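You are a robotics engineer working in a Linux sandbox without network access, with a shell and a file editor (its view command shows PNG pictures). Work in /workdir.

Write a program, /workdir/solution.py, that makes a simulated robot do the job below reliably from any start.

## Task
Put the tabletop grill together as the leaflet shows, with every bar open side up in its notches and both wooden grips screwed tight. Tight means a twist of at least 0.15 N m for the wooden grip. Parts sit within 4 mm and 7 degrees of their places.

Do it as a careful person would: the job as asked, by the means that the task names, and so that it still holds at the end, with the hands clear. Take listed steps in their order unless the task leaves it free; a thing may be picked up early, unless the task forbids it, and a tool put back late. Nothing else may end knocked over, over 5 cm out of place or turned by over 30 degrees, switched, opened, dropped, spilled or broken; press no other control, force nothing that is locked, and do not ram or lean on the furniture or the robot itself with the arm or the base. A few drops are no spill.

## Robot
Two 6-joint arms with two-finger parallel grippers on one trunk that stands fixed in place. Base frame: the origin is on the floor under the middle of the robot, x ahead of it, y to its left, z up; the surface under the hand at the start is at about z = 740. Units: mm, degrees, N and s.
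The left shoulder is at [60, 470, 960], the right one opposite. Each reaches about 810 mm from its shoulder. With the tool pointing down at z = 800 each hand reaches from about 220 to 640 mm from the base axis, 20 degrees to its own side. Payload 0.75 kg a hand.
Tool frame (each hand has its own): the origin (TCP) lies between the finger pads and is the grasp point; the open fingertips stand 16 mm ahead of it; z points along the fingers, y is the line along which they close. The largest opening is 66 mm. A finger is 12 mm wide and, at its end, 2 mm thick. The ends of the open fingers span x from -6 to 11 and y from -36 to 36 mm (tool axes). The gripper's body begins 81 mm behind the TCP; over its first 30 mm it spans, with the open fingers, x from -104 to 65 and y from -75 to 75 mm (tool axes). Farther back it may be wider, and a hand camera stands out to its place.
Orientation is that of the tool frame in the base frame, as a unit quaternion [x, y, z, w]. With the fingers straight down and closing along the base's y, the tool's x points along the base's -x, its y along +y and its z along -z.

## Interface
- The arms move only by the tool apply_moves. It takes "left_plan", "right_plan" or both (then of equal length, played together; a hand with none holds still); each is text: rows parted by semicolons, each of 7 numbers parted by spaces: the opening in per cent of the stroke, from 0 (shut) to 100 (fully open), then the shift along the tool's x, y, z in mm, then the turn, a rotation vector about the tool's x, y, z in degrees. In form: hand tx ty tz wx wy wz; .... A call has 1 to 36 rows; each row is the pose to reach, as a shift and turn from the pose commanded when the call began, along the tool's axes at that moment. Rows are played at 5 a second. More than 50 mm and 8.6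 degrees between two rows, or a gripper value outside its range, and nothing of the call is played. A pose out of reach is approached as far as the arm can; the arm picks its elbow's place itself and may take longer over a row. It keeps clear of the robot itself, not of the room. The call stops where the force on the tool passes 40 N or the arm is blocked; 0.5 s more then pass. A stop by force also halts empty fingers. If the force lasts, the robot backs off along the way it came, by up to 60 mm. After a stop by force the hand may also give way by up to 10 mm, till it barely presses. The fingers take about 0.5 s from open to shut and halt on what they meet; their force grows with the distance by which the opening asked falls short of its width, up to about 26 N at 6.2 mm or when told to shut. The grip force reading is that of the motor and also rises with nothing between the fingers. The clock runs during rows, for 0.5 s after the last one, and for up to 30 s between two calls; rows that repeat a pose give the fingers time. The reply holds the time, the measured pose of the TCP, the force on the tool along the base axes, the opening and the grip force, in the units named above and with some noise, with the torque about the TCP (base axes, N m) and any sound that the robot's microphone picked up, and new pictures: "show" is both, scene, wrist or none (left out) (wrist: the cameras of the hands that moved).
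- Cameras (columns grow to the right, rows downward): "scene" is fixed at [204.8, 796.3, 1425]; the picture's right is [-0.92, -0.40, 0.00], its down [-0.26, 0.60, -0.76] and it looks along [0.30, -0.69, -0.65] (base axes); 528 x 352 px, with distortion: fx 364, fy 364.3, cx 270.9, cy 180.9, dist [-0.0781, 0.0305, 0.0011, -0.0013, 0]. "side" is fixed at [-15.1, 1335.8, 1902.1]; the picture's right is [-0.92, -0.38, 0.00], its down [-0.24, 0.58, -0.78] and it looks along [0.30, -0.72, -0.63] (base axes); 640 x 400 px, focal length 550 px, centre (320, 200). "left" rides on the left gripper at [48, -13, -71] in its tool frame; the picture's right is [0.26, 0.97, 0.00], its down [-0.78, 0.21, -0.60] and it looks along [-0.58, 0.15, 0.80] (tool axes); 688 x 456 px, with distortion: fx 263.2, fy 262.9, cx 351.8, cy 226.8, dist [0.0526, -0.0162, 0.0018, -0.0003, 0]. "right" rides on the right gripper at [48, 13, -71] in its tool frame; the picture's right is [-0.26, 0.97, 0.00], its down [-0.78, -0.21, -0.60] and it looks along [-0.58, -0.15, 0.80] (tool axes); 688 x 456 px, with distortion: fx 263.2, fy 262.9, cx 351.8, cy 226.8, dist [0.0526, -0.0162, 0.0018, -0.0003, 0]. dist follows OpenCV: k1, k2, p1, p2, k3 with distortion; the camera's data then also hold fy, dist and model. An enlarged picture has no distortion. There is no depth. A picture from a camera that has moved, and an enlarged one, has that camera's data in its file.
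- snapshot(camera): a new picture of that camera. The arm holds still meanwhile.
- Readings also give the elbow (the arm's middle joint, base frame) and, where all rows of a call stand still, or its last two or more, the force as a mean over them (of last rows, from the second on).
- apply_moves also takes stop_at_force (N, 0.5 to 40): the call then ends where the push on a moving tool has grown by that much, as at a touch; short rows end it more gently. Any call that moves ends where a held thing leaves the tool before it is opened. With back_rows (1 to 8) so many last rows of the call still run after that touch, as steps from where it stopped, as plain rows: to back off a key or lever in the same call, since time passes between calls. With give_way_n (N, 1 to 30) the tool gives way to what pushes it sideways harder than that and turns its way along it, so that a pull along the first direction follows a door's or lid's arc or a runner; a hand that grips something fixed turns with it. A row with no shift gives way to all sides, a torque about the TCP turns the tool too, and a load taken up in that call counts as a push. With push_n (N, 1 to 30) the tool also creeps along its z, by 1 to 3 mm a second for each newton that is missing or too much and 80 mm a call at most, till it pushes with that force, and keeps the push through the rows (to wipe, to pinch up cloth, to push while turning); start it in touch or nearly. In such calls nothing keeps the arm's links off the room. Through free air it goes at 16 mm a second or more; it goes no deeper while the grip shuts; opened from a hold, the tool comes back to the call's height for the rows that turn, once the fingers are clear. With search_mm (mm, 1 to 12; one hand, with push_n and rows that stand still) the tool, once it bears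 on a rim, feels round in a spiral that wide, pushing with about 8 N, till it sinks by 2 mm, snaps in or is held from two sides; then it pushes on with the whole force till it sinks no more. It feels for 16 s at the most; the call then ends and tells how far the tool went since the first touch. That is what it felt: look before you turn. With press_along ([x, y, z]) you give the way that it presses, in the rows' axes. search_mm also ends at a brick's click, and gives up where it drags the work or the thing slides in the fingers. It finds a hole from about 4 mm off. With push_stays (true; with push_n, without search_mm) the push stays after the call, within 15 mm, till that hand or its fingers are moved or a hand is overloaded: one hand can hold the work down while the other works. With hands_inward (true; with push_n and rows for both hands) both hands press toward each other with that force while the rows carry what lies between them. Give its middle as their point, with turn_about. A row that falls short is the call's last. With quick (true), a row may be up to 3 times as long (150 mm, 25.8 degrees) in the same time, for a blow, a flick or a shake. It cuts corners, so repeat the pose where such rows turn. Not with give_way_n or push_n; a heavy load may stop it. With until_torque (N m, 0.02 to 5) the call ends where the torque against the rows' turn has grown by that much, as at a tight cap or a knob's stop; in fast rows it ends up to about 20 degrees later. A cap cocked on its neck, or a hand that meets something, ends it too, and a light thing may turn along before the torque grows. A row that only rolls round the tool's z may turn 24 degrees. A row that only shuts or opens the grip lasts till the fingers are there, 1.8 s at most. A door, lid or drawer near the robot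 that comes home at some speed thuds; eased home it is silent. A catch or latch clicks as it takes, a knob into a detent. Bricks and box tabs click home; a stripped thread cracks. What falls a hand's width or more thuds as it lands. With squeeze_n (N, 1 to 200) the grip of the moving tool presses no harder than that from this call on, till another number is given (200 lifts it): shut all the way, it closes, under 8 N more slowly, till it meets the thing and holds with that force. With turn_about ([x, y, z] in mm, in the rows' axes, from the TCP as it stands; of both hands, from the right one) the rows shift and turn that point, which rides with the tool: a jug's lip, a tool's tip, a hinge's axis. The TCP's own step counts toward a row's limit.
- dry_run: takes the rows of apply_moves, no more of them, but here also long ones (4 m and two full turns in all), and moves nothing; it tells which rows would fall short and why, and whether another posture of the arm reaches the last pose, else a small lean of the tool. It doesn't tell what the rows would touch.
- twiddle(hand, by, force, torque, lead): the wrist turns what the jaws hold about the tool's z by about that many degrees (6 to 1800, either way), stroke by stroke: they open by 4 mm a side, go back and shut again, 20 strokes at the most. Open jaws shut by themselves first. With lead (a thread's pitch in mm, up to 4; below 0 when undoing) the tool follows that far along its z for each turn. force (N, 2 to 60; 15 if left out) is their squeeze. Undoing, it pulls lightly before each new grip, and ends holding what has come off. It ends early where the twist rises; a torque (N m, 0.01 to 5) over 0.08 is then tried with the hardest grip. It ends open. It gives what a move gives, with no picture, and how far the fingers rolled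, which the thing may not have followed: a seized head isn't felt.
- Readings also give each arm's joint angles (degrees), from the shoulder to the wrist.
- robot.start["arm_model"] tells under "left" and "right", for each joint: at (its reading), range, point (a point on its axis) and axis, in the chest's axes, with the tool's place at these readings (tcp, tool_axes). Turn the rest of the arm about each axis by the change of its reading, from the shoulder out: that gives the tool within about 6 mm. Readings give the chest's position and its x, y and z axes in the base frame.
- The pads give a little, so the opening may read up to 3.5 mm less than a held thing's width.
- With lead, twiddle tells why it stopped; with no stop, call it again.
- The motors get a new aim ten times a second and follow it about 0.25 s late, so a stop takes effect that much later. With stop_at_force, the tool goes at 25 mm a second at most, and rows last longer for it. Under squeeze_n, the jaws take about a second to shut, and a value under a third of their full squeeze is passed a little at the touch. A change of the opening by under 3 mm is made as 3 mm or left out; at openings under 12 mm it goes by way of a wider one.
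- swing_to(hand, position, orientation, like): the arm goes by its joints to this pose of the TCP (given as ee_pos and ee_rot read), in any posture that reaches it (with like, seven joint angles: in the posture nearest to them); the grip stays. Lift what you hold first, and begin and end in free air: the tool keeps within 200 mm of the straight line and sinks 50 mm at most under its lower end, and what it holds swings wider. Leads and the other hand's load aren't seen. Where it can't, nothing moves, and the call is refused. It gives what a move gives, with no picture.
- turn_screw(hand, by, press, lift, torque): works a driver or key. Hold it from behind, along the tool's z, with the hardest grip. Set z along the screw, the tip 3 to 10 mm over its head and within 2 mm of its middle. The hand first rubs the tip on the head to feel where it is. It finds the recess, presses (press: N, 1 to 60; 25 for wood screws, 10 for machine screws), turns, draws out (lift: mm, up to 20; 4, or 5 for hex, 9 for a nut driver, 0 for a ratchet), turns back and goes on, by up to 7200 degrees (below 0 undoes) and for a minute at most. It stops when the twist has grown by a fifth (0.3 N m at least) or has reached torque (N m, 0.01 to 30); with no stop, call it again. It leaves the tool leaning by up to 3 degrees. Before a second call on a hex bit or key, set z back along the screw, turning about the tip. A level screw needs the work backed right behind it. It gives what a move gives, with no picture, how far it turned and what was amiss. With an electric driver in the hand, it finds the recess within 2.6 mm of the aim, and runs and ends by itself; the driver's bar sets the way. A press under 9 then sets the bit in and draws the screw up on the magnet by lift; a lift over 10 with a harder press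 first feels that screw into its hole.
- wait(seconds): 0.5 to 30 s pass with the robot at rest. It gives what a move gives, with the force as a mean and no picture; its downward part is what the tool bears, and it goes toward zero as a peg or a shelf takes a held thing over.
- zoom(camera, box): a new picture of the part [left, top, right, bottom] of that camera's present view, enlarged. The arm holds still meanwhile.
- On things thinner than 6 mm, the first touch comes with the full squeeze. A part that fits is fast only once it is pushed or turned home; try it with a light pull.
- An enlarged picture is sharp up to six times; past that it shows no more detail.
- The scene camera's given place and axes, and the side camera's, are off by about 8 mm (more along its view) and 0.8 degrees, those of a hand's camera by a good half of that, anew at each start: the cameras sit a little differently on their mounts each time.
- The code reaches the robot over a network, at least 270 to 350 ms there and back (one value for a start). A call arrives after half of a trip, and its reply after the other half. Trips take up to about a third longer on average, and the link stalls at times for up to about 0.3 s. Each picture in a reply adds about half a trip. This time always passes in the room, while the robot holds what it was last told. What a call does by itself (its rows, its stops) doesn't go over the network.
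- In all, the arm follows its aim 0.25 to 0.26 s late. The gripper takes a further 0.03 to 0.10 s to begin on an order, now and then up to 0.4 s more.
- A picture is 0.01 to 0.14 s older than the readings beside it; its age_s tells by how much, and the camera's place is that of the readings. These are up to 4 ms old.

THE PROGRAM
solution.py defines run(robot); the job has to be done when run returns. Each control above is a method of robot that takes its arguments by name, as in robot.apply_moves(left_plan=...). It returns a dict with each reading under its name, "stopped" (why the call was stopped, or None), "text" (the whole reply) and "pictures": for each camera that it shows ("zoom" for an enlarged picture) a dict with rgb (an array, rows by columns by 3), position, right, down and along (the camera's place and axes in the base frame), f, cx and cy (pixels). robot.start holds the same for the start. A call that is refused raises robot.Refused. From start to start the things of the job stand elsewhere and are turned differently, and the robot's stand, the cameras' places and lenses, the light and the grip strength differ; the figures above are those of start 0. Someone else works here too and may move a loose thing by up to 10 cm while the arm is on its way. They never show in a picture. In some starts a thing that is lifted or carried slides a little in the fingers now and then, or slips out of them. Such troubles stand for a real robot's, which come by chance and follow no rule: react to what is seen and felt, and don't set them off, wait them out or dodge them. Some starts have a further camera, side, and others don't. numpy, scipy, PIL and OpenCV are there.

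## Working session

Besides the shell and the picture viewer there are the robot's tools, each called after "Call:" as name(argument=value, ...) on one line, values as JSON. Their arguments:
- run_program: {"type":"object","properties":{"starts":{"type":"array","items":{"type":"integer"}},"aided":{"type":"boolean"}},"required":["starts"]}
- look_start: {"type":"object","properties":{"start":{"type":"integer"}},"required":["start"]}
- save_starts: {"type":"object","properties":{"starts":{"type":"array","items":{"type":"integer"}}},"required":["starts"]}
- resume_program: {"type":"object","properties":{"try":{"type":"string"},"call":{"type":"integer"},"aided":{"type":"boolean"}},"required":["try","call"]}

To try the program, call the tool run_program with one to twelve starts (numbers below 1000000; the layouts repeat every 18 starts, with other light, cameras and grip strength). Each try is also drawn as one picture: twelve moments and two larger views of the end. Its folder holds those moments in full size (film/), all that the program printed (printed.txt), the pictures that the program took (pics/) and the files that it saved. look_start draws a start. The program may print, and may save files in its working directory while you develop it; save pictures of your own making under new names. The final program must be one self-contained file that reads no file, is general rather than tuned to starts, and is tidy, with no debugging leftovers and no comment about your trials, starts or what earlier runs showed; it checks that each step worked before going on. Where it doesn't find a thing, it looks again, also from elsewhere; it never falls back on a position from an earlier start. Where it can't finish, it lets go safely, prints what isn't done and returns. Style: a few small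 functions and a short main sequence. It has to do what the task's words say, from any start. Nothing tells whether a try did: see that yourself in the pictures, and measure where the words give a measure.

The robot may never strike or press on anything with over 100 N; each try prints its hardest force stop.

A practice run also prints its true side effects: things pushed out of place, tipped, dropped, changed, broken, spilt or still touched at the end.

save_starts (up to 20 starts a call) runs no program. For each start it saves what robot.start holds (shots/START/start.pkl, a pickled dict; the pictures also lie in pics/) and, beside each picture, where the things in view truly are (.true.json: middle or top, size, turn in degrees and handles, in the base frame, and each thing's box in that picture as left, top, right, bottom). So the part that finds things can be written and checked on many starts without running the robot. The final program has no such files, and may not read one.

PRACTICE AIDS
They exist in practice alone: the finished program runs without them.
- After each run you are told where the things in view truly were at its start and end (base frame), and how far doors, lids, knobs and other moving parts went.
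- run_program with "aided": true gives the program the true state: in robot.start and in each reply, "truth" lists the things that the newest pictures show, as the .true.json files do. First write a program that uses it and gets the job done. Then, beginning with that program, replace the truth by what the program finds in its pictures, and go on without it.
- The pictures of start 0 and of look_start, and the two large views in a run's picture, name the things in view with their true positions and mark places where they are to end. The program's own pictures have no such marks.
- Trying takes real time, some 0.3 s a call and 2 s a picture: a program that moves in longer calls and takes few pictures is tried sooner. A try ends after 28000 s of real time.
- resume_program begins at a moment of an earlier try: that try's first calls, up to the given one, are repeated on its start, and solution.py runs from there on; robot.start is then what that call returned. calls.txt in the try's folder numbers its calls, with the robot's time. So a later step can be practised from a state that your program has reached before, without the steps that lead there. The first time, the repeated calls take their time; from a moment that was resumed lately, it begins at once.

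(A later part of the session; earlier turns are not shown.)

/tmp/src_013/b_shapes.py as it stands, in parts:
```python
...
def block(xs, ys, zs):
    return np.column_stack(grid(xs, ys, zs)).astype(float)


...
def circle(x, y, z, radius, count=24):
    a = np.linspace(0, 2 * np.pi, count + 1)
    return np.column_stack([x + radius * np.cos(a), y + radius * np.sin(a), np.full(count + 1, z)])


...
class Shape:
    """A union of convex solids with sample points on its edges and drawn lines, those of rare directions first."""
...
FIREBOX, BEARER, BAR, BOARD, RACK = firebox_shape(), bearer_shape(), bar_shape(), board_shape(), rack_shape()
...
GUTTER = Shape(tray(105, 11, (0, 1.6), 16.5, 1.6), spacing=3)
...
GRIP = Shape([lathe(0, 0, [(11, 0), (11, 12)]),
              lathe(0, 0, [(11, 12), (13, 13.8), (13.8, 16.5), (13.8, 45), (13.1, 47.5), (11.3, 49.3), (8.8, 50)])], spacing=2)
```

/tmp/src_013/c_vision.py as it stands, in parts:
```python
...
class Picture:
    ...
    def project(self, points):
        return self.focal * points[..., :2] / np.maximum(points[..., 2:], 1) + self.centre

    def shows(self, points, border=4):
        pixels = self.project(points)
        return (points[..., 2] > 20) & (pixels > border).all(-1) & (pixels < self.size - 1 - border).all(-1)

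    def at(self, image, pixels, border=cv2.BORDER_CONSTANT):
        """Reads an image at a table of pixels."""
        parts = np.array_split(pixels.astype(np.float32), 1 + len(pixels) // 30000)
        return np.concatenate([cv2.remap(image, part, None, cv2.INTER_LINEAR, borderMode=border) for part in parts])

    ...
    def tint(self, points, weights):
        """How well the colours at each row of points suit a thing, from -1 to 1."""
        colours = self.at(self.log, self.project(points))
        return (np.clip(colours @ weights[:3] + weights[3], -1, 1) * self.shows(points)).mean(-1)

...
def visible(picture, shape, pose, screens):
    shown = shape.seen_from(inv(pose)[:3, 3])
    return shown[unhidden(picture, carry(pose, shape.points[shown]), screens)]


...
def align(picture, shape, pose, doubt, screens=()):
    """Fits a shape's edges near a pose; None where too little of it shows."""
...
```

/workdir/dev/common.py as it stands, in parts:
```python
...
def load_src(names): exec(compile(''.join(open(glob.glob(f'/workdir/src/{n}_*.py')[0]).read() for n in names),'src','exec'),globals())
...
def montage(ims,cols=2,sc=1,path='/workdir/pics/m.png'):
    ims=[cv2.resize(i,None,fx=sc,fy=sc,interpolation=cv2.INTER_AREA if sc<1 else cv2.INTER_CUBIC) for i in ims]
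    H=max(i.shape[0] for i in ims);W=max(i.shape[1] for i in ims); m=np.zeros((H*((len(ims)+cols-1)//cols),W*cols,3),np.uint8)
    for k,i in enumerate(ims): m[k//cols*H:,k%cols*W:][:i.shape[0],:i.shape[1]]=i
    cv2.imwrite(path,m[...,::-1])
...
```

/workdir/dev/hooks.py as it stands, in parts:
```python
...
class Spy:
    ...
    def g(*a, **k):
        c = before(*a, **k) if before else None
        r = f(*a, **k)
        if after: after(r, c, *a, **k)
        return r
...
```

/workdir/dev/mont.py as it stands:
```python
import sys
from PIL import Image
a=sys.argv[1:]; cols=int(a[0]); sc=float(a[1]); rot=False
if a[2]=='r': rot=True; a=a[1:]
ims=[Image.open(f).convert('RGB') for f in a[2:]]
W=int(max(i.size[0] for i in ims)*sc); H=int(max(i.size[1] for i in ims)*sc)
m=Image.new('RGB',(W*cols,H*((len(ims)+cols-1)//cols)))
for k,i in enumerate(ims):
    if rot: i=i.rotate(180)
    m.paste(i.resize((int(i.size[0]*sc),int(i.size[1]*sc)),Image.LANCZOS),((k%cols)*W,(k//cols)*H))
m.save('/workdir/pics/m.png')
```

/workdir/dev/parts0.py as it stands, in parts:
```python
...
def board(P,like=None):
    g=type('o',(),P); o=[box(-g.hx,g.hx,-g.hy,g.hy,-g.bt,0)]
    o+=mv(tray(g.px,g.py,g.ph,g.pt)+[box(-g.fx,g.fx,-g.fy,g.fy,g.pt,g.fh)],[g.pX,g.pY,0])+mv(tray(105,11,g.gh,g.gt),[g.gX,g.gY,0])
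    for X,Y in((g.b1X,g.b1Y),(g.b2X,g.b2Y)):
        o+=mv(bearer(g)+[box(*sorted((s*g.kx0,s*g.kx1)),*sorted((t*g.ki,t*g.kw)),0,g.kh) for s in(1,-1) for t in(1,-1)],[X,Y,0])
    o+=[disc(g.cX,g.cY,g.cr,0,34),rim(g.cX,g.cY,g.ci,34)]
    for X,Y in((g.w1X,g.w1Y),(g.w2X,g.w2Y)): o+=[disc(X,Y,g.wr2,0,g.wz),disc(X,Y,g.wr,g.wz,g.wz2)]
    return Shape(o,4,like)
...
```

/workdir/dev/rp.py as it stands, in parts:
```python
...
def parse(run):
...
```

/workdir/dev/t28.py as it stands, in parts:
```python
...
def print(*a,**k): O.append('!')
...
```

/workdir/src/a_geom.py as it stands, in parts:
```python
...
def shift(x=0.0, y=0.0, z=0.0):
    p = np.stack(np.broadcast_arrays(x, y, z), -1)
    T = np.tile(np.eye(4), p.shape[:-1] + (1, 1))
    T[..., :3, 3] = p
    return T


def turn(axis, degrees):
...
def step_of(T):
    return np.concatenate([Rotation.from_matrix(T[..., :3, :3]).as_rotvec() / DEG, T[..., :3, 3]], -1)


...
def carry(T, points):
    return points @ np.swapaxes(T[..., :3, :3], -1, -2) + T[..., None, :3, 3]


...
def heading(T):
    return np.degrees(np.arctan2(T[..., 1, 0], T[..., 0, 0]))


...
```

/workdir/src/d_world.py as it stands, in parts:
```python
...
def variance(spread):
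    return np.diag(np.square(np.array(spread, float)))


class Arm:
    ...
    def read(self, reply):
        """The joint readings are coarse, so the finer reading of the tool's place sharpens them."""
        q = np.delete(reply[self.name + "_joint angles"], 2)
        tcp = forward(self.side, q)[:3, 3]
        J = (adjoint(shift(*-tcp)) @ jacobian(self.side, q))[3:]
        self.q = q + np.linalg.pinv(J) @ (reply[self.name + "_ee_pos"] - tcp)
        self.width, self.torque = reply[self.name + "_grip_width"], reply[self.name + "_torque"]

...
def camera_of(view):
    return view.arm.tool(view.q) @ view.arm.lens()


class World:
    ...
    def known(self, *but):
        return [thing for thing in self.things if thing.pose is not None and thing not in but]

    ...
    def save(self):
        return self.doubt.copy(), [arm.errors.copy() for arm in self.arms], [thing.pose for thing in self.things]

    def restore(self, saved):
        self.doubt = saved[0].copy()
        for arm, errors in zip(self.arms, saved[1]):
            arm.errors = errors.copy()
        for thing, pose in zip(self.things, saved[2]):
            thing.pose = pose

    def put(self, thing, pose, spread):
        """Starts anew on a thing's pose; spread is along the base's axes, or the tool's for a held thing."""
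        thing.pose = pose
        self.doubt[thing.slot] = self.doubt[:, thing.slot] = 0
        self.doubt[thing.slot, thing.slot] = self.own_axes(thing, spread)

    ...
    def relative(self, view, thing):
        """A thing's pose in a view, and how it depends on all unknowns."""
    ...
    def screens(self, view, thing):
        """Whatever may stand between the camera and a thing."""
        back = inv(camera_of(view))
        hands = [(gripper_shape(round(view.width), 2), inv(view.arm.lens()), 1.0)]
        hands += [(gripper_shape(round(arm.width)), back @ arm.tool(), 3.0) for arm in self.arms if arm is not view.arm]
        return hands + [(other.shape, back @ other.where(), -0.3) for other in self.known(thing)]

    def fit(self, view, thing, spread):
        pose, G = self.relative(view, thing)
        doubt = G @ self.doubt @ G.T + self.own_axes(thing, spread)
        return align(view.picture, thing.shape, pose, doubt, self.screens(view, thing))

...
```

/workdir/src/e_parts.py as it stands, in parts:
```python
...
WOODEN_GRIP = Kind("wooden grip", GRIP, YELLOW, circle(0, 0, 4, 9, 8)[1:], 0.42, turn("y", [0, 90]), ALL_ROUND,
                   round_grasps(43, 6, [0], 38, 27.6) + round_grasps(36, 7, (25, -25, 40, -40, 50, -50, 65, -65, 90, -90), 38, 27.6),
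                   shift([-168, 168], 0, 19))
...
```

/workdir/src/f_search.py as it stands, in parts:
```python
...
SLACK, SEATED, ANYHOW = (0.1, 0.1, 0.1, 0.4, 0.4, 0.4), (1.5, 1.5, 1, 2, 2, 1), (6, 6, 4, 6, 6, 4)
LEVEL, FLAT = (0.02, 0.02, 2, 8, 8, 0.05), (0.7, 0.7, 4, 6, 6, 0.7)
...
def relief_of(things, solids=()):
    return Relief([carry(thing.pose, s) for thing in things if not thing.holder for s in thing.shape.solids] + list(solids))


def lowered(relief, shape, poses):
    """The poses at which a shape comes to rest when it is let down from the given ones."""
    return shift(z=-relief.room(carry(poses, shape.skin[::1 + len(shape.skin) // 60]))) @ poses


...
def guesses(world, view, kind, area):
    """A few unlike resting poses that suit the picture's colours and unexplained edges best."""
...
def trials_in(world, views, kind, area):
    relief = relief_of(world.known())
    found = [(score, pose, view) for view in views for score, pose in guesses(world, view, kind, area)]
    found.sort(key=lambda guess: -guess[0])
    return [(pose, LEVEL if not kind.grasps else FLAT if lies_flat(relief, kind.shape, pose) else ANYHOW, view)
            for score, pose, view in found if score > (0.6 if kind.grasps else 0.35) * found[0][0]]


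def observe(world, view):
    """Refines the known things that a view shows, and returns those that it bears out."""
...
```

View /workdir/pics/m.png

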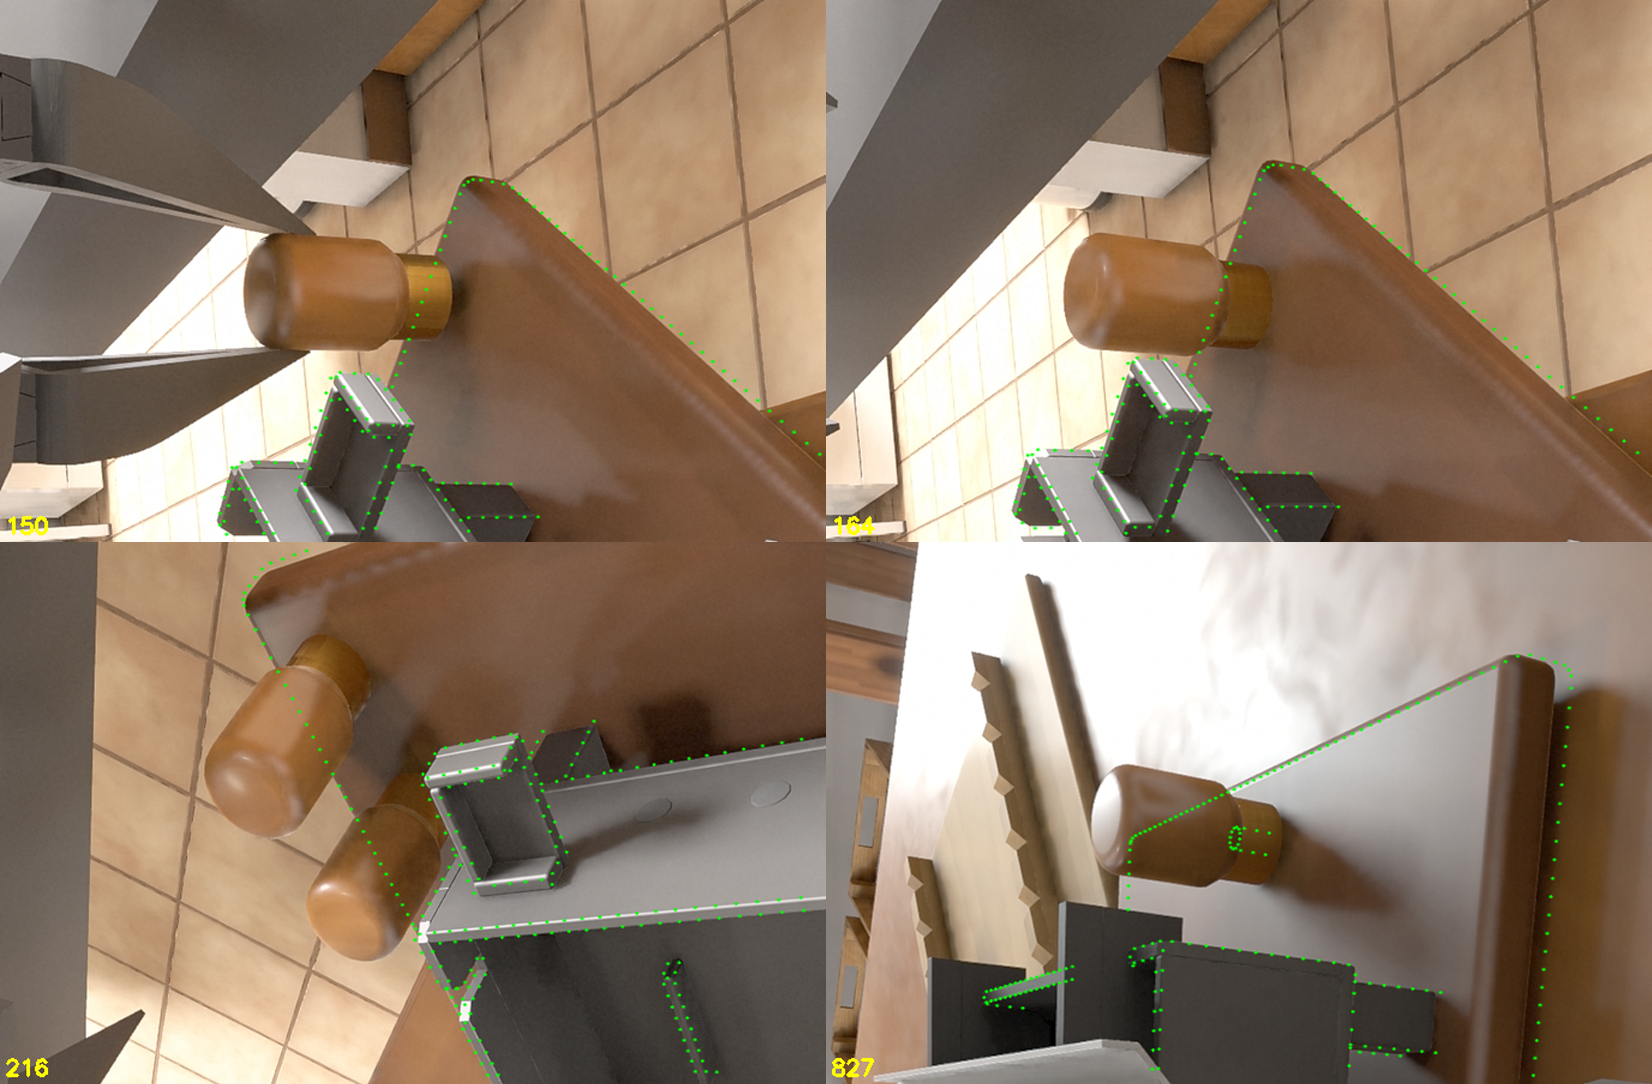

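```bash
cd /workdir; cat > dev/t31.py <<'E'
exec(open('/workdir/dev/common.py').read()); load_src('abcdefghijkl'); exec(open('/workdir/dev/rp.py').read())
np.set_printoptions(precision=3,suppress=True,linewidth=200)
def rounded(low,high,r):
    ball=np.array([(np.cos(e)*np.cos(t),np.cos(e)*np.sin(t),np.sin(e)) for e in np.radians([0,30,60,90]) for t in np.radians([0,30,60,90])])
    c=(np.array(low)+high)/2; h=(np.array(high)-low)/2-r
    return np.concatenate([c+(h+r*ball)*s for s in block((-1,1),(-1,1),(-1,1))])
def variant(r,z0,dx=0,dy=0,z1=17):
    sol=[s if not (s[:,0].max()==190) else rounded((-190-dx,-102.5-dy,z0),(190+dx,102.5+dy,z1),r) if r else block((-190-dx,190+dx),(-102.5-dy,102.5+dy),(z0,z1)) for s in FIREBOX.solids]
    return Shape(sol,FIREBOX.lines)
K=[(0,0),(0,5),(2,5),(3,3),(3,5),(3,7),(4,5),(3,5,0,0,18),(3,5,0,0,19),(3,5,1,1),(3,5,-1,-1),(3,7,0,0,19)]
V={k:variant(*k) for k in K}
R=[]
for run in ['018_start36','018_start30','018_start19']:
    calls,view,state=parse(run)
    for n in calls[8:][::3]:
        w=state(n); v=view(n)
        if w.box.pose is None: continue
        pose=w.relative(v,w.box)[0]; scr=w.screens(v,w.box)
        f=align(v.picture,FIREBOX,pose,variance((.5,.5,.5,3,3,3)),scr)
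        if not f or f.count<100 or f.quality<.45 or norm(pose[:3,3])>450: continue
        fs=[align(v.picture,sh,f.pose,variance((.15,.15,.15,.6,.6,.6)),scr) for sh in V.values()]
        R.append([(g.quality,g.count*g.quality) for g in fs])
print(len(R))
for k,m in zip(K,np.mean(R,0)): print(k,m)
E
time python3 dev/t31.py
```

```text
58
(0, 0) [  0.727 261.317]
(0, 5) [  0.732 263.328]
(2, 5) [  0.724 251.779]
(3, 3) [  0.713 247.828]
(3, 5) [  0.705 247.651]
(3, 7) [  0.694 243.091]
(4, 5) [  0.683 241.482]
(3, 5, 0, 0, 18) [  0.726 253.623]
(3, 5, 0, 0, 19) [  0.729 253.992]
(3, 5, 1, 1) [  0.726 250.104]
(3, 5, -1, -1) [  0.662 229.78 ]
(3, 7, 0, 0, 19) [  0.718 249.765]
real	0m27.797s
user	0m54.462s
sys	0m0.241s
```

```bash
cd /workdir; cat > dev/t32.py <<'E'
exec(open('/workdir/dev/common.py').read()); load_src('abcdefghijkl'); exec(open('/workdir/dev/rp.py').read())
np.set_printoptions(precision=2,suppress=True,linewidth=200)
# colours of grips and of what is round them
for run in ['018_start36','018_start30','018_start19','018_start34','018_start21','018_start27']:
    calls,view,state=parse(run); k=0; print(run)
    for n in calls[8:]:
        w=state(n); extra=[]
        if w.box.pose is None: continue
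        if run=='018_start36' and 162<=n<=216: w.put(w.things[16],shift(244,6,757),SEATED)
        if run=='018_start19' and n in(683,685): w.put(w.things[15],w.box.pose@WOODEN_GRIP.seats[0] if (w.box.pose@WOODEN_GRIP.seats[0])[1,3]>0 else w.box.pose@WOODEN_GRIP.seats[1],SEATED)
        v=view(n)
        for g in w.things[15:]:
            if g.pose is None: continue
            pose=w.relative(v,g)[0]
            if not v.picture.shows(pose[None,:3,3]).all() or norm(pose[:3,3])>450: continue
            f=w.fit(v,g,SEATED)
            if not f or f.count<45 or f.quality<.3: continue
            k+=1
            if k>7 and not(run=='018_start36' and 162<=n<=216) and n not in (683,685): continue
            def uv(P):
                c=v.picture.at(v.picture.log,v.picture.project(carry(f.pose,P))[None])[0]; m=np.median(c,0); return np.array([m.mean(),np.median(c[:,0]-c[:,1]),np.median(c[:,1]-c[:,2])])
            print(' ',n,v.arm.name,f'f{v.picture.focal[0]:.0f} {f.count} q{f.quality:.2f}','body',uv(block((-6,6),(-6,6),(22,42))),'collar',uv(circle(0,0,4,9,8)[1:]),'round',uv(circle(0,0,20,34,12)[1:]))
E
time python3 dev/t32.py
```

```text
018_start36
  29 right f430 92 q0.97 body [5.16 0.31 0.47] collar [5.13 0.32 0.54] round [4.99 0.18 0.27]
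  29 right f430 92 q0.89 body [5.15 0.32 0.48] collar [5.06 0.34 0.58] round [4.85 0.19 0.23]
  133 right f275 65 q0.92 body [4.68 0.38 0.48] collar [4.64 0.38 0.52] round [4.44 0.25 0.36]
  162 right f275 79 q0.99 body [4.26 0.38 0.4 ] collar [4.19 0.36 0.43] round [4.09 0.32 0.25]
  164 left f942 84 q0.90 body [4.47 0.46 0.49] collar [3.91 0.47 0.69] round [4.26 0.24 0.21]
  168 left f532 99 q0.85 body [4.56 0.46 0.49] collar [3.97 0.52 0.61] round [4.47 0.36 0.3 ]
  171 left f429 76 q1.00 body [4.66 0.41 0.4 ] collar [4.59 0.42 0.41] round [4.31 0.27 0.18]
  174 left f498 86 q0.90 body [4.58 0.4  0.36] collar [4.23 0.42 0.48] round [4.37 0.19 0.14]
  198 right f275 64 q0.52 body [4.42 0.04 0.04] collar [4.14 0.32 0.34] round [4.29 0.22 0.24]
  201 left f996 82 q0.74 body [4.61 0.43 0.43] collar [4.04 0.51 0.63] round [4.55 0.32 0.33]
  214 right f275 76 q0.80 body [4.33 0.36 0.37] collar [4.25 0.38 0.4 ] round [4.06 0.24 0.22]
  216 left f996 82 q0.78 body [4.64 0.42 0.44] collar [4.2  0.46 0.63] round [4.47 0.38 0.36]
018_start30
  29 right f408 93 q0.93 body [4.94 0.37 0.41] collar [4.63 0.41 0.57] round [4.84 0.3  0.28]
  29 right f408 92 q0.96 body [4.96 0.36 0.39] collar [4.78 0.4  0.55] round [4.9  0.23 0.29]
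  91 right f275 64 q0.89 body [4.61 0.4  0.41] collar [4.38 0.38 0.48] round [4.53 0.25 0.34]
  117 right f275 96 q0.88 body [4.61 0.4  0.44] collar [4.35 0.42 0.55] round [4.68 0.25 0.36]
  130 right f275 58 q0.97 body [4.53 0.37 0.34] collar [4.53 0.38 0.35] round [3.76 0.34 0.27]
  133 left f796 94 q0.70 body [4.69 0.38 0.46] collar [4.31 0.53 0.78] round [4.56 0.37 0.4 ]
  147 left f800 94 q0.83 body [4.89 0.39 0.47] collar [4.38 0.51 0.75] round [4.64 0.4  0.44]
018_start19
  29 right f415 85 q0.85 body [4.75 0.44 0.53] collar [4.72 0.42 0.55] round [4.74 0.27 0.45]
  33 right f275 92 q0.77 body [4.6  0.46 0.54] collar [4.32 0.44 0.62] round [4.56 0.42 0.47]
  36 right f275 90 q0.78 body [4.51 0.45 0.54] collar [4.31 0.43 0.6 ] round [4.48 0.4  0.48]
  66 right f275 84 q0.69 body [4.39 0.49 0.63] collar [4.12 0.46 0.86] round [4.68 0.38 0.36]
  91 right f275 55 q0.84 body [3.86 0.46 0.5 ] collar [3.59 0.55 0.48] round [4.53 0.3  0.26]
  97 right f275 90 q0.79 body [4.44 0.46 0.56] collar [4.32 0.44 0.63] round [4.47 0.36 0.46]
  126 right f275 92 q0.82 body [4.56 0.47 0.54] collar [3.94 0.55 0.66] round [4.77 0.34 0.31]
  683 left f275 83 q0.89 body [4.73 0.45 0.54] collar [4.71 0.44 0.58] round [4.38 0.4  0.35]
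  685 right f1088 56 q0.95 body [4.82 0.44 0.57] collar [4.22 0.26 0.29] round [4.64 0.31 0.36]
018_start34
  29 right f403 86 q0.90 body [4.85 0.28 0.37] collar [4.79 0.28 0.47] round [4.93 0.16 0.31]
  104 left f1021 95 q0.71 body [4.63 0.41 0.52] collar [4.24 0.5  0.7 ] round [4.34 0.41 0.46]
  118 right f275 54 q0.96 body [4.43 0.32 0.33] collar [3.97 0.24 0.32] round [4.31 0.25 0.23]
  120 left f1080 95 q0.78 body [4.77 0.42 0.52] collar [4.34 0.5  0.73] round [4.69 0.42 0.43]
  124 right f275 78 q0.92 body [4.37 0.32 0.42] collar [3.97 0.43 0.7 ] round [4.76 0.2  0.18]
  128 right f275 61 q0.78 body [4.21 0.33 0.35] collar [3.92 0.45 0.55] round [4.48 0.03 0.03]
  181 right f275 88 q0.77 body [4.48 0.29 0.4 ] collar [4.06 0.34 0.49] round [4.7  0.27 0.26]
018_start21
018_start27
  29 right f450 67 q0.80 body [4.84 0.37 0.47] collar [4.58 0.39 0.61] round [4.86 0.22 0.35]
  32 right f515 90 q0.85 body [4.92 0.43 0.51] collar [4.7  0.48 0.62] round [5.   0.27 0.45]
  32 right f515 95 q0.91 body [4.91 0.44 0.49] collar [4.47 0.47 0.65] round [5.01 0.25 0.42]
  38 right f275 72 q0.84 body [4.74 0.44 0.52] collar [4.51 0.42 0.56] round [4.75 0.28 0.41]
  41 right f275 81 q0.81 body [4.78 0.44 0.51] collar [4.76 0.42 0.55] round [4.8  0.27 0.41]
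real	0m14.263s
user	0m22.810s
sys	0m0.385s
```

```bash
cd /workdir; grep -hE "(FOUND|relocated|PUT|pick|hunt) grip16 (. )?c=" runs/018_start34/log.txt runs/018_start21/log.txt runs/018_start27/log.txt | cut -c1-120; grep -E "see" runs/018_start21/log.txt | head -24 | cut -c1-200; ls runs/012_start15 runs/012_start16| head -40 | tr '\n' ' '
```

```text
[  29    82]   hunt grip16 3 c=[ 214.  -449.   753.6] yaw=-89.1 tilt=90.0
[  29    82] FOUND grip16 c=[ 214.  -449.   753.6] yaw=-89.1 tilt=90.0
[  57   146] pick grip16 c=[ 214.3 -448.8  753.6] yaw=-89.6 tilt=90.0
[  63   170]   hunt grip16 3 c=[ 320.9 -289.7  783.9] yaw=-131.8 tilt=89.6
[  63   170] relocated grip16 c=[ 320.9 -289.7  783.9] yaw=-131.8 tilt=89.6
[  63   170] pick grip16 c=[ 320.9 -289.7  783.9] yaw=-131.8 tilt=89.6
[  77   210]   hunt grip16 3 c=[ 464.1 -277.2  782.5] yaw=-158.5 tilt=88.4
[  77   210] relocated grip16 c=[ 464.1 -277.2  782.5] yaw=-158.5 tilt=88.4
[  77   210] pick grip16 c=[ 464.1 -277.2  782.5] yaw=-158.5 tilt=88.4
[  84   234]   hunt grip16 3 c=[ 542.2 -396.1  761.7] yaw=168.7 tilt=90.8
[  84   234] relocated grip16 c=[ 542.2 -396.1  761.7] yaw=168.7 tilt=90.8
[  84   234] pick grip16 c=[ 542.2 -396.1  761.7] yaw=168.7 tilt=90.8
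[  87   248]   hunt grip16 3 c=[ 516.3 -527.2  753.6] yaw=-26.4 tilt=90.0
[  87   248] relocated grip16 c=[ 516.3 -527.2  753.6] yaw=-26.4 tilt=90.0
[  87   248] pick grip16 c=[ 516.3 -527.2  753.6] yaw=-26.4 tilt=90.0
[ 120   305]   hunt grip16 2 c=[303.9 -70.5 754.1] yaw=158.9 tilt=89.9
[ 120   305] relocated grip16 c=[303.9 -70.5 754.1] yaw=158.9 tilt=89.9
[ 120   305] PUT grip16 c=[303.9 -70.5 754.1] yaw=158.9 tilt=89.9
[ 120   305] pick grip16 c=[303.9 -70.5 754.1] yaw=158.9 tilt=89.9
[ 124   321] pick grip16 c=[304.4 -70.1 754.1] yaw=159.4 tilt=90.0
[ 164   396]   hunt grip16 3 c=[ 484.2 -257.8  764.7] yaw=-175.4 tilt=88.2
[ 164   396] relocated grip16 c=[ 484.2 -257.8  764.7] yaw=-175.4 tilt=88.2
[ 164   396] PUT grip16 c=[ 484.2 -257.8  764.7] yaw=-175.4 tilt=88.2
[  29    81]   hunt grip16 2 c=[ 729.5 -276.7  753.5] yaw=38.5 tilt=90.0
[  29    81] FOUND grip16 c=[ 729.5 -276.7  753.5] yaw=38.5 tilt=90.0
[  26    48]   hunt grip16 1 c=[ 515.8 -389.2  773.3] yaw=-1.9 tilt=0.2
[  35   100] FOUND grip16 c=[ 515.7 -389.3  773.9] yaw=-1.9 tilt=0.1
[  29    81]   see 29 right f424 firebox0:223/0.74/0.6 board1:229/0.92/0.3 bearer6:257/0.86/0.2 bearer7:244/0.98/0.2 grip15:87/0.97/0.4
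[  33    97]   see 33 left f275 firebox0:820/0.77/0.8 board1:145/0.77/0.6 pan3:387/0.73/0.6 cup4:116/0.63/0.1 gutter5!:118/0.42/0.6 bearer6:221/0.70/0.4 bearer7:182/0.81/0.1 bar14!:327/0.28/1.3 grip15
[  48   120]   see 48 left f275 bearer6:245/0.80/0.9 bearer7:186/0.68/0.5
[  51   127]   see 51 left f275 firebox0:532/0.78/1.0 board1:143/0.69/0.3 pan3:290/0.77/1.0 cup4:118/0.63/0.1 gutter5!:135/0.21/0.6 bearer6:195/0.69/0.2 bearer7:158/0.68/0.0 bar14!:286/0.34/7.0 grip15
[  67   154]   see 67 left f275 board1:204/0.52/0.8 rack2:34/0.53/0.4 gutter5!:109/0.33/0.3 bearer6:152/0.67/0.4 bearer7:116/0.72/0.1 bar8:103/0.96/0.3 bar14!:199/0.19/3.1
[  70   162]   see 70 left f275 firebox0:541/0.76/0.9 board1:140/0.63/0.2 pan3:415/0.76/0.4 cup4:127/0.62/0.1 gutter5!:170/0.30/0.7 bearer6:231/0.75/0.4 bearer7:188/0.73/0.1 bar14!:309/0.44/10.2 grip1
[  83   183]   see 83 left f275 board1:341/0.69/0.6 rack2:49/0.59/0.7 gutter5:163/0.60/0.1 bearer6:254/0.74/0.4 bearer7:201/0.87/0.0 bar8:50/0.70/0.4 bar14!:298/0.24/5.3
[  88   196]   see 88 left f275 firebox0:345/0.78/1.1 board1:275/0.72/0.2 pan3:485/0.82/0.4 cup4:136/0.62/0.1 gutter5:174/0.77/0.7 bearer6:210/0.79/0.3 bearer7:201/0.63/0.1 bar14:338/0.58/8.6 grip15:8
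[ 105   222]   see 105 left f275 board1:138/0.71/0.6 pan3:167/0.72/0.4 gutter5:33/0.64/0.2 bearer6:59/0.75/0.1 bearer7:56/0.66/0.1 bar14!:47/0.15/0.1
[ 108   233]   see 108 right f275 board1:55/0.99/0.6 cup4:63/0.98/0.3 gutter5!:30/0.29/0.3 bearer7:45/0.93/0.6 grip15:94/0.93/0.6 grip16:68/0.75/0.5
[ 118   255]   see 118 right f275 firebox0:190/0.71/1.2 grip15:69/0.84/0.4
[ 121   262]   see 121 left f649 firebox0:258/0.82/0.9 grip15:54/0.65/0.4
[ 132   275]   see 130 right f275 firebox0:475/0.77/0.7 board1:39/0.48/0.7 bar8:96/0.72/0.6 bar9:124/0.80/0.3 bar10!:99/0.44/0.2 bar11!:134/0.34/0.0 bar12!:79/0.42/0.2 bar13!:112/0.24/0.2
[ 132   275]   see 132 left f656 firebox0:334/0.81/0.2
[ 136   291]   see 136 left f275 firebox0:384/0.83/0.6 board1:218/0.44/0.4 pan3:173/0.77/0.2 cup4:150/0.57/0.1 gutter5:112/0.79/0.3 bearer6:216/0.74/0.3 bearer7:167/0.56/0.3 bar14:304/0.60/0.4 grip15:
[ 144   307]   see 144 left f275 firebox0:37/0.84/0.3 rack2:29/0.45/0.1 bar8:112/0.83/0.3 bar9:128/0.70/0.7 bar13:128/0.77/0.2 grip15:59/0.93/0.9
[ 147   315]   see 147 right f1319 firebox0:129/0.94/0.5 rack2:54/0.69/0.2 bar8:276/0.62/0.7 bar9:311/0.70/0.8 bar10!:43/0.49/0.7 bar13:192/0.68/0.8 grip15:61/0.66/0.2
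[ 161   332]   see 159 left f275 firebox0:63/0.94/0.4 rack2:90/0.70/0.7 bar8:210/0.73/0.5 bar9:184/0.67/0.0 bar10:220/0.87/0.4 bar11:239/0.92/0.1 bar12:141/0.78/0.7 bar13:200/0.74/0.6
[ 161   332]   see 161 right f1319 firebox0:142/0.91/0.1 rack2:87/0.56/0.2 bar8:402/0.71/1.0 bar9:279/0.70/0.3 bar10!:31/0.32/0.1 bar13:140/0.68/0.7
[ 164   366]   see 164 right f275 board1:33/0.94/0.7 pan3:307/0.92/1.1 bar14:49/0.71/2.9
[ 173   381]   see 173 right f275 firebox0:67/0.57/1.2 pan3:108/0.98/1.4
[ 177   392]   see 177 left f661 firebox0:460/0.89/0.5
[ 181   401]   see 181 left f426 firebox0:566/0.78/0.4
[ 194   444]   see 194 right f275 pan3:108/0.76/0.2
runs/012_start15: calls.txt close.pkl film film.png pics printed.txt solution.py  runs/012_start16: calls.txt close.pkl film film.png pics printed.txt solution.py 
```

```bash
cd /workdir; grep -E "(FOUND|hunt) (bar14|gutter5|bar13)" runs/018_start21/log.txt | head; cd runs/018_start21; python3 ../../dev/mont.py 2 1.2 v0029.jpg v0051.jpg v0070.jpg v0088.jpg
```

```text
[  26    47]   hunt bar13 2 c=[514.7 392.6 763.1] yaw=173.3 tilt=0.3
[  26    47]   hunt bar14 1 lost
[  29    81]   hunt gutter5 1 lost
[  29    81]   hunt bar14 8 lost
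[  29    81]   hunt gutter5 3 c=[ 543.1 -233.8  759.1] yaw=178.0 tilt=89.6
[  29    81]   hunt bar14 3 c=[ 531.5 -232.3  786.9] yaw=178.0 tilt=170.0
[  29    81] FOUND gutter5 c=[ 543.2 -233.8  759.1] yaw=178.0 tilt=89.6
[  29    81] FOUND bar13 c=[514.6 392.6 763.1] yaw=173.3 tilt=0.3
[  29    81] FOUND bar14 c=[ 531.5 -232.3  786.9] yaw=178.0 tilt=170.0
```

View /workdir/pics/m.png

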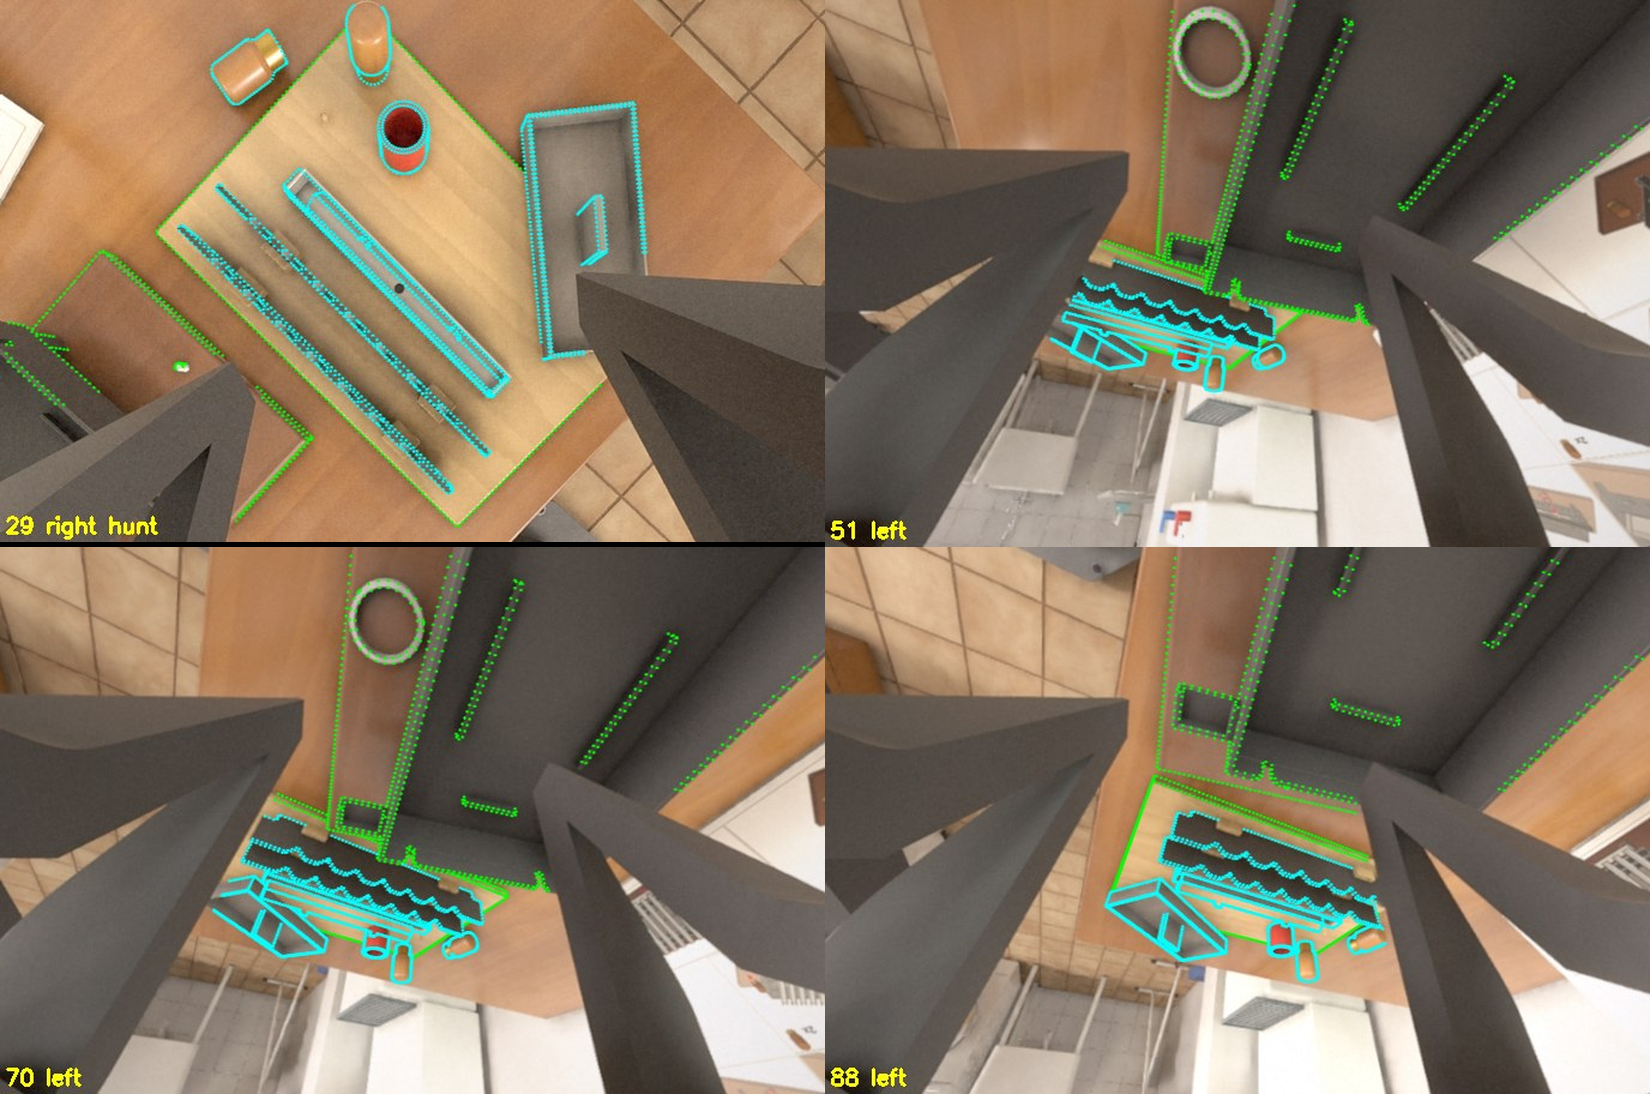

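```bash
cd /workdir; cat > dev/t33.py <<'E'
exec(open('/workdir/dev/common.py').read()); load_src('abcdefghijkl'); exec(open('/workdir/dev/rp.py').read())
np.set_printoptions(precision=2,suppress=True,linewidth=200)
# recall of the grip's proposals
def lying(c,yaw): return shift(*c)@turn('z',yaw)@turn('y',90)@shift(z=-25)
cases=[]
def add(run,ns,poses):
    calls,view,state=parse(run)
    for n in ns:
        w=state(n); v=view(n); g=w.things[16]; best=None
        for p in poses(w) if callable(poses) else poses:
            if not v.picture.shows(carry(inv(camera_of(v))@p,GRIP.middle[None])).all(): continue
            w.put(g,p,SEATED); f=w.fit(v,g,ANYHOW if p[2,2]<.5 else SEATED)
            if f and f.count>40 and (not best or f.quality>best[0]): best=(f.quality,camera_of(v)@f.pose)
        if best and best[0]>.6: cases.append((run,n,state,v,best[1]))
        else: print('skip',run,n,best and best[0])
Y=lambda c:[lying(c,y) for y in range(0,360,10)]
add('018_start36',[162,168,171,174,177,180],[shift(244,6,757)])
add('018_start34',[87,90],Y((516.3,-527.2,753.8))); add('018_start34',[118,124,128],Y((304,-70,753.8)))
add('018_start21',[29,108,23,26],Y((729,-277,753.8)))
add('018_start19',[683,685,690,746,748],lambda w:list(w.box.pose@WOODEN_GRIP.seats)); add('018_start30',[825,924,926,929],lambda w:list(w.box.pose@WOODEN_GRIP.seats))
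c0=contrast
def mk(wr,gain):
    def contrast(picture, kind, poses):
        middle, half = kind.core.mean(0), np.ptp(kind.core, axis=0) / 2 + 12 + kind.shape.radius / 6
        rim = middle + half * np.delete(block((-1, 0, 1), (-1, 0, 1), [0]), 4, 0)
        return gain*(picture.tint(carry(poses, kind.core), kind.tint) - wr * picture.tint(carry(poses, rim), kind.tint))
    return contrast
core=block((-6,6),(-6,6),(6,40))
for name,kind,contrast in [('old',WOODEN_GRIP,c0)]+[(f'{s} {z} {wr} {g}',WOODEN_GRIP._replace(core=core,tint=np.array([s,0,-s,-s*z])),mk(wr,g)) for s,z,wr,g in [(2.5,.5,.5,1),(2,.55,.5,1),(2,.55,1,1),(2,.55,.8,3),(2,.55,1,3)]]:
    out=[]; rng=np.random.default_rng(0); t0=time.time()
    for run,n,state,v,p in cases:
        w=state(n); c=carry(p,GRIP.middle[None])[0]
        for t in w.things[15:]:
            if t.pose is not None and norm(carry(t.pose,GRIP.middle[None])[0]-c)<25 or t is w.things[16]: t.pose=None
        G=guesses(w,v,kind,(*(c[:2]+rng.uniform(-120,120,2)),230))
        hit=[k for k,(s,q) in enumerate(G) if norm(carry(q,GRIP.middle[None])[0]-c)<7 and q[:3,2]@p[:3,2]>.9]
        out.append(str(hit[0]) if hit else '-')
    print(name.ljust(16),''.join(out),f'{(time.time()-t0)/len(cases):.1f}s')
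print([(r[-2:],n) for r,n,*_ in cases])
E
time python3 dev/t33.py
```

```text
skip 018_start21 23 None
skip 018_start21 26 0.59574467
old              -0---00000-01--0----21 0.8s
2.5 0.5 0.5 1    0000-00002-0-010000010 1.3s
2 0.55 0.5 1     0000-0000210-010010010 1.2s
2 0.55 1 1       0000-000--00-010000020 1.2s
2 0.55 0.8 3     0000-000--10-010000010 1.2s
2 0.55 1 3       0000-000-200-010000000 1.2s
[('36', 162), ('36', 168), ('36', 171), ('36', 174), ('36', 177), ('36', 180), ('34', 87), ('34', 90), ('34', 118), ('34', 124), ('34', 128), ('21', 29), ('21', 108), ('19', 683), ('19', 685), ('19', 690), ('19', 746), ('19', 748), ('30', 825), ('30', 924), ('30', 926), ('30', 929)]
real	2m44.011s
user	2m52.706s
sys	0m18.677s
```

```bash
cd /workdir; cat > dev/t34.py <<'E'
exec(open('/workdir/dev/common.py').read()); load_src('abcdefghijkl'); exec(open('/workdir/dev/rp.py').read())
np.set_printoptions(precision=2,suppress=True,linewidth=200)
for run,ns in [('018_start21',[29,33]),('018_start34',[29,77,84]),('018_start36',[29]),('018_start30',[29]),('018_start19',[29]),('018_start27',[29,32])]:
    calls,view,state=parse(run)
    for n in ns:
        w=state(n); v=view(n); g=w.things[5]; g.pose=None; w.things[14].pose=None; observe(w,v)
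        T=trials_in(w,[v],g.kind,(*w.board.pose[:2,3],230)); rel=relief_of(w.known())
        c=carry(T[0][0],GUTTER.middle[None])[0]
        T.append((lowered(rel,GUTTER,(shift(*c)@turn('z',heading(T[0][0]))@shift(*-GUTTER.middle))[None])[0],FLAT,v))
        out=[]
        for p,sp,_ in T:
            s=w.save(); w.put(g,p,sp); f=w.fit(v,g,SLACK)
            out.append(f'tilt{np.degrees(np.arccos(p[2,2])):.0f} {"F" if sp is FLAT else "A"} {f.count}/{f.quality:.2f}' if f else '-'); w.restore(s)
        print(run,n,out)
E
time python3 dev/t34.py
```

```text
018_start21 29 ['tilt0 F 386/0.93', 'tilt0 F 386/0.91', 'tilt90 F 386/0.96', 'tilt0 F 386/0.92']
018_start21 33 ['tilt90 A 201/0.39', 'tilt90 A 329/0.49', 'tilt90 A 367/0.55', 'tilt0 F 343/0.29']
018_start34 29 ['tilt0 F 386/0.88', 'tilt0 F 386/0.88', 'tilt90 F 386/0.91', 'tilt0 F 386/0.88']
018_start34 77 ['tilt0 F 386/0.87', 'tilt0 F 386/0.81', 'tilt90 F 386/0.70', 'tilt0 F 386/0.90']
018_start34 84 ['tilt0 F 299/0.85', 'tilt0 F 297/0.67', 'tilt90 F 301/0.80', 'tilt0 F 299/0.67']
018_start36 29 ['tilt0 F 386/0.77', 'tilt90 F 386/0.94', 'tilt90 F 237/0.92', 'tilt0 F 386/0.77']
018_start30 29 ['tilt0 F 388/0.93', 'tilt0 F 388/0.94', 'tilt90 F 352/0.78', 'tilt0 F 388/0.94']
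018_start19 29 ['tilt0 F 389/0.97', 'tilt90 F 387/0.93', 'tilt0 A 381/0.95', 'tilt0 F 389/0.97']
018_start27 29 ['tilt0 F 386/0.89', 'tilt0 F 386/0.89', 'tilt90 F 386/0.76', 'tilt0 F 386/0.89']
018_start27 32 ['tilt0 F 388/0.81', 'tilt0 F 388/0.83', 'tilt90 F 238/0.88', 'tilt0 F 388/0.81']
real	0m13.700s
user	0m17.935s
sys	0m1.147s
```

```bash
cd /workdir; cat > dev/t35.py <<'E'
exec(open('/workdir/dev/common.py').read()); load_src('abcdefghijkl'); exec(open('/workdir/dev/rp.py').read())
np.set_printoptions(precision=2,suppress=True,linewidth=200)
ims=[]
for run,n in [('018_start36',29),('018_start21',29),('018_start34',84),('018_start30',29)]:
    calls,view,state=parse(run)
    w=state(n); v=view(n); g=w.things[5]; g.pose=None; w.things[14].pose=None; observe(w,v)
    p=w.board.pose@shift(0,14,8)
    w.put(g,p,ANYHOW); f=w.fit(v,g,SLACK); print(run,f.quality,step_of(inv(p)@camera_of(v)@f.pose))
    u=v.picture.project(carry(f.pose,GUTTER.corners)); lo=(u.min(0)-10).clip(0).astype(int); hi=(u.max(0)+10).astype(int)
    S=3; im=cv2.resize(v.picture.rgb[lo[1]:hi[1],lo[0]:hi[0]],None,fx=S,fy=S,interpolation=cv2.INTER_CUBIC)
    for q in v.picture.project(np.concatenate([carry(f.pose,GUTTER.points[visible(v.picture,GUTTER,f.pose,[])]),carry(f.pose,circle(0,0,1.6,3.5,12))])):
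        cv2.circle(im,tuple(np.round(((q-lo+.5)*S-.5)*16).astype(int)),14,(0,255,0),-1,cv2.LINE_AA,4)
    ims.append(im)
montage(ims,2)
E
time python3 dev/t35.py
```

```text
018_start36 0.9230632 [-0.58  5.07  0.95 -1.84  0.38 -2.12]
018_start21 1.0 [-4.69 -0.34 -0.12  0.13 -1.48 -0.51]
018_start34 0.764 [-6.57  0.71  0.97 -0.75 -3.08  0.07]
018_start30 0.9097938 [ 0.85 -0.59 -0.07 -0.06  0.29  0.26]
real	0m2.303s
user	0m4.030s
sys	0m0.177s
```

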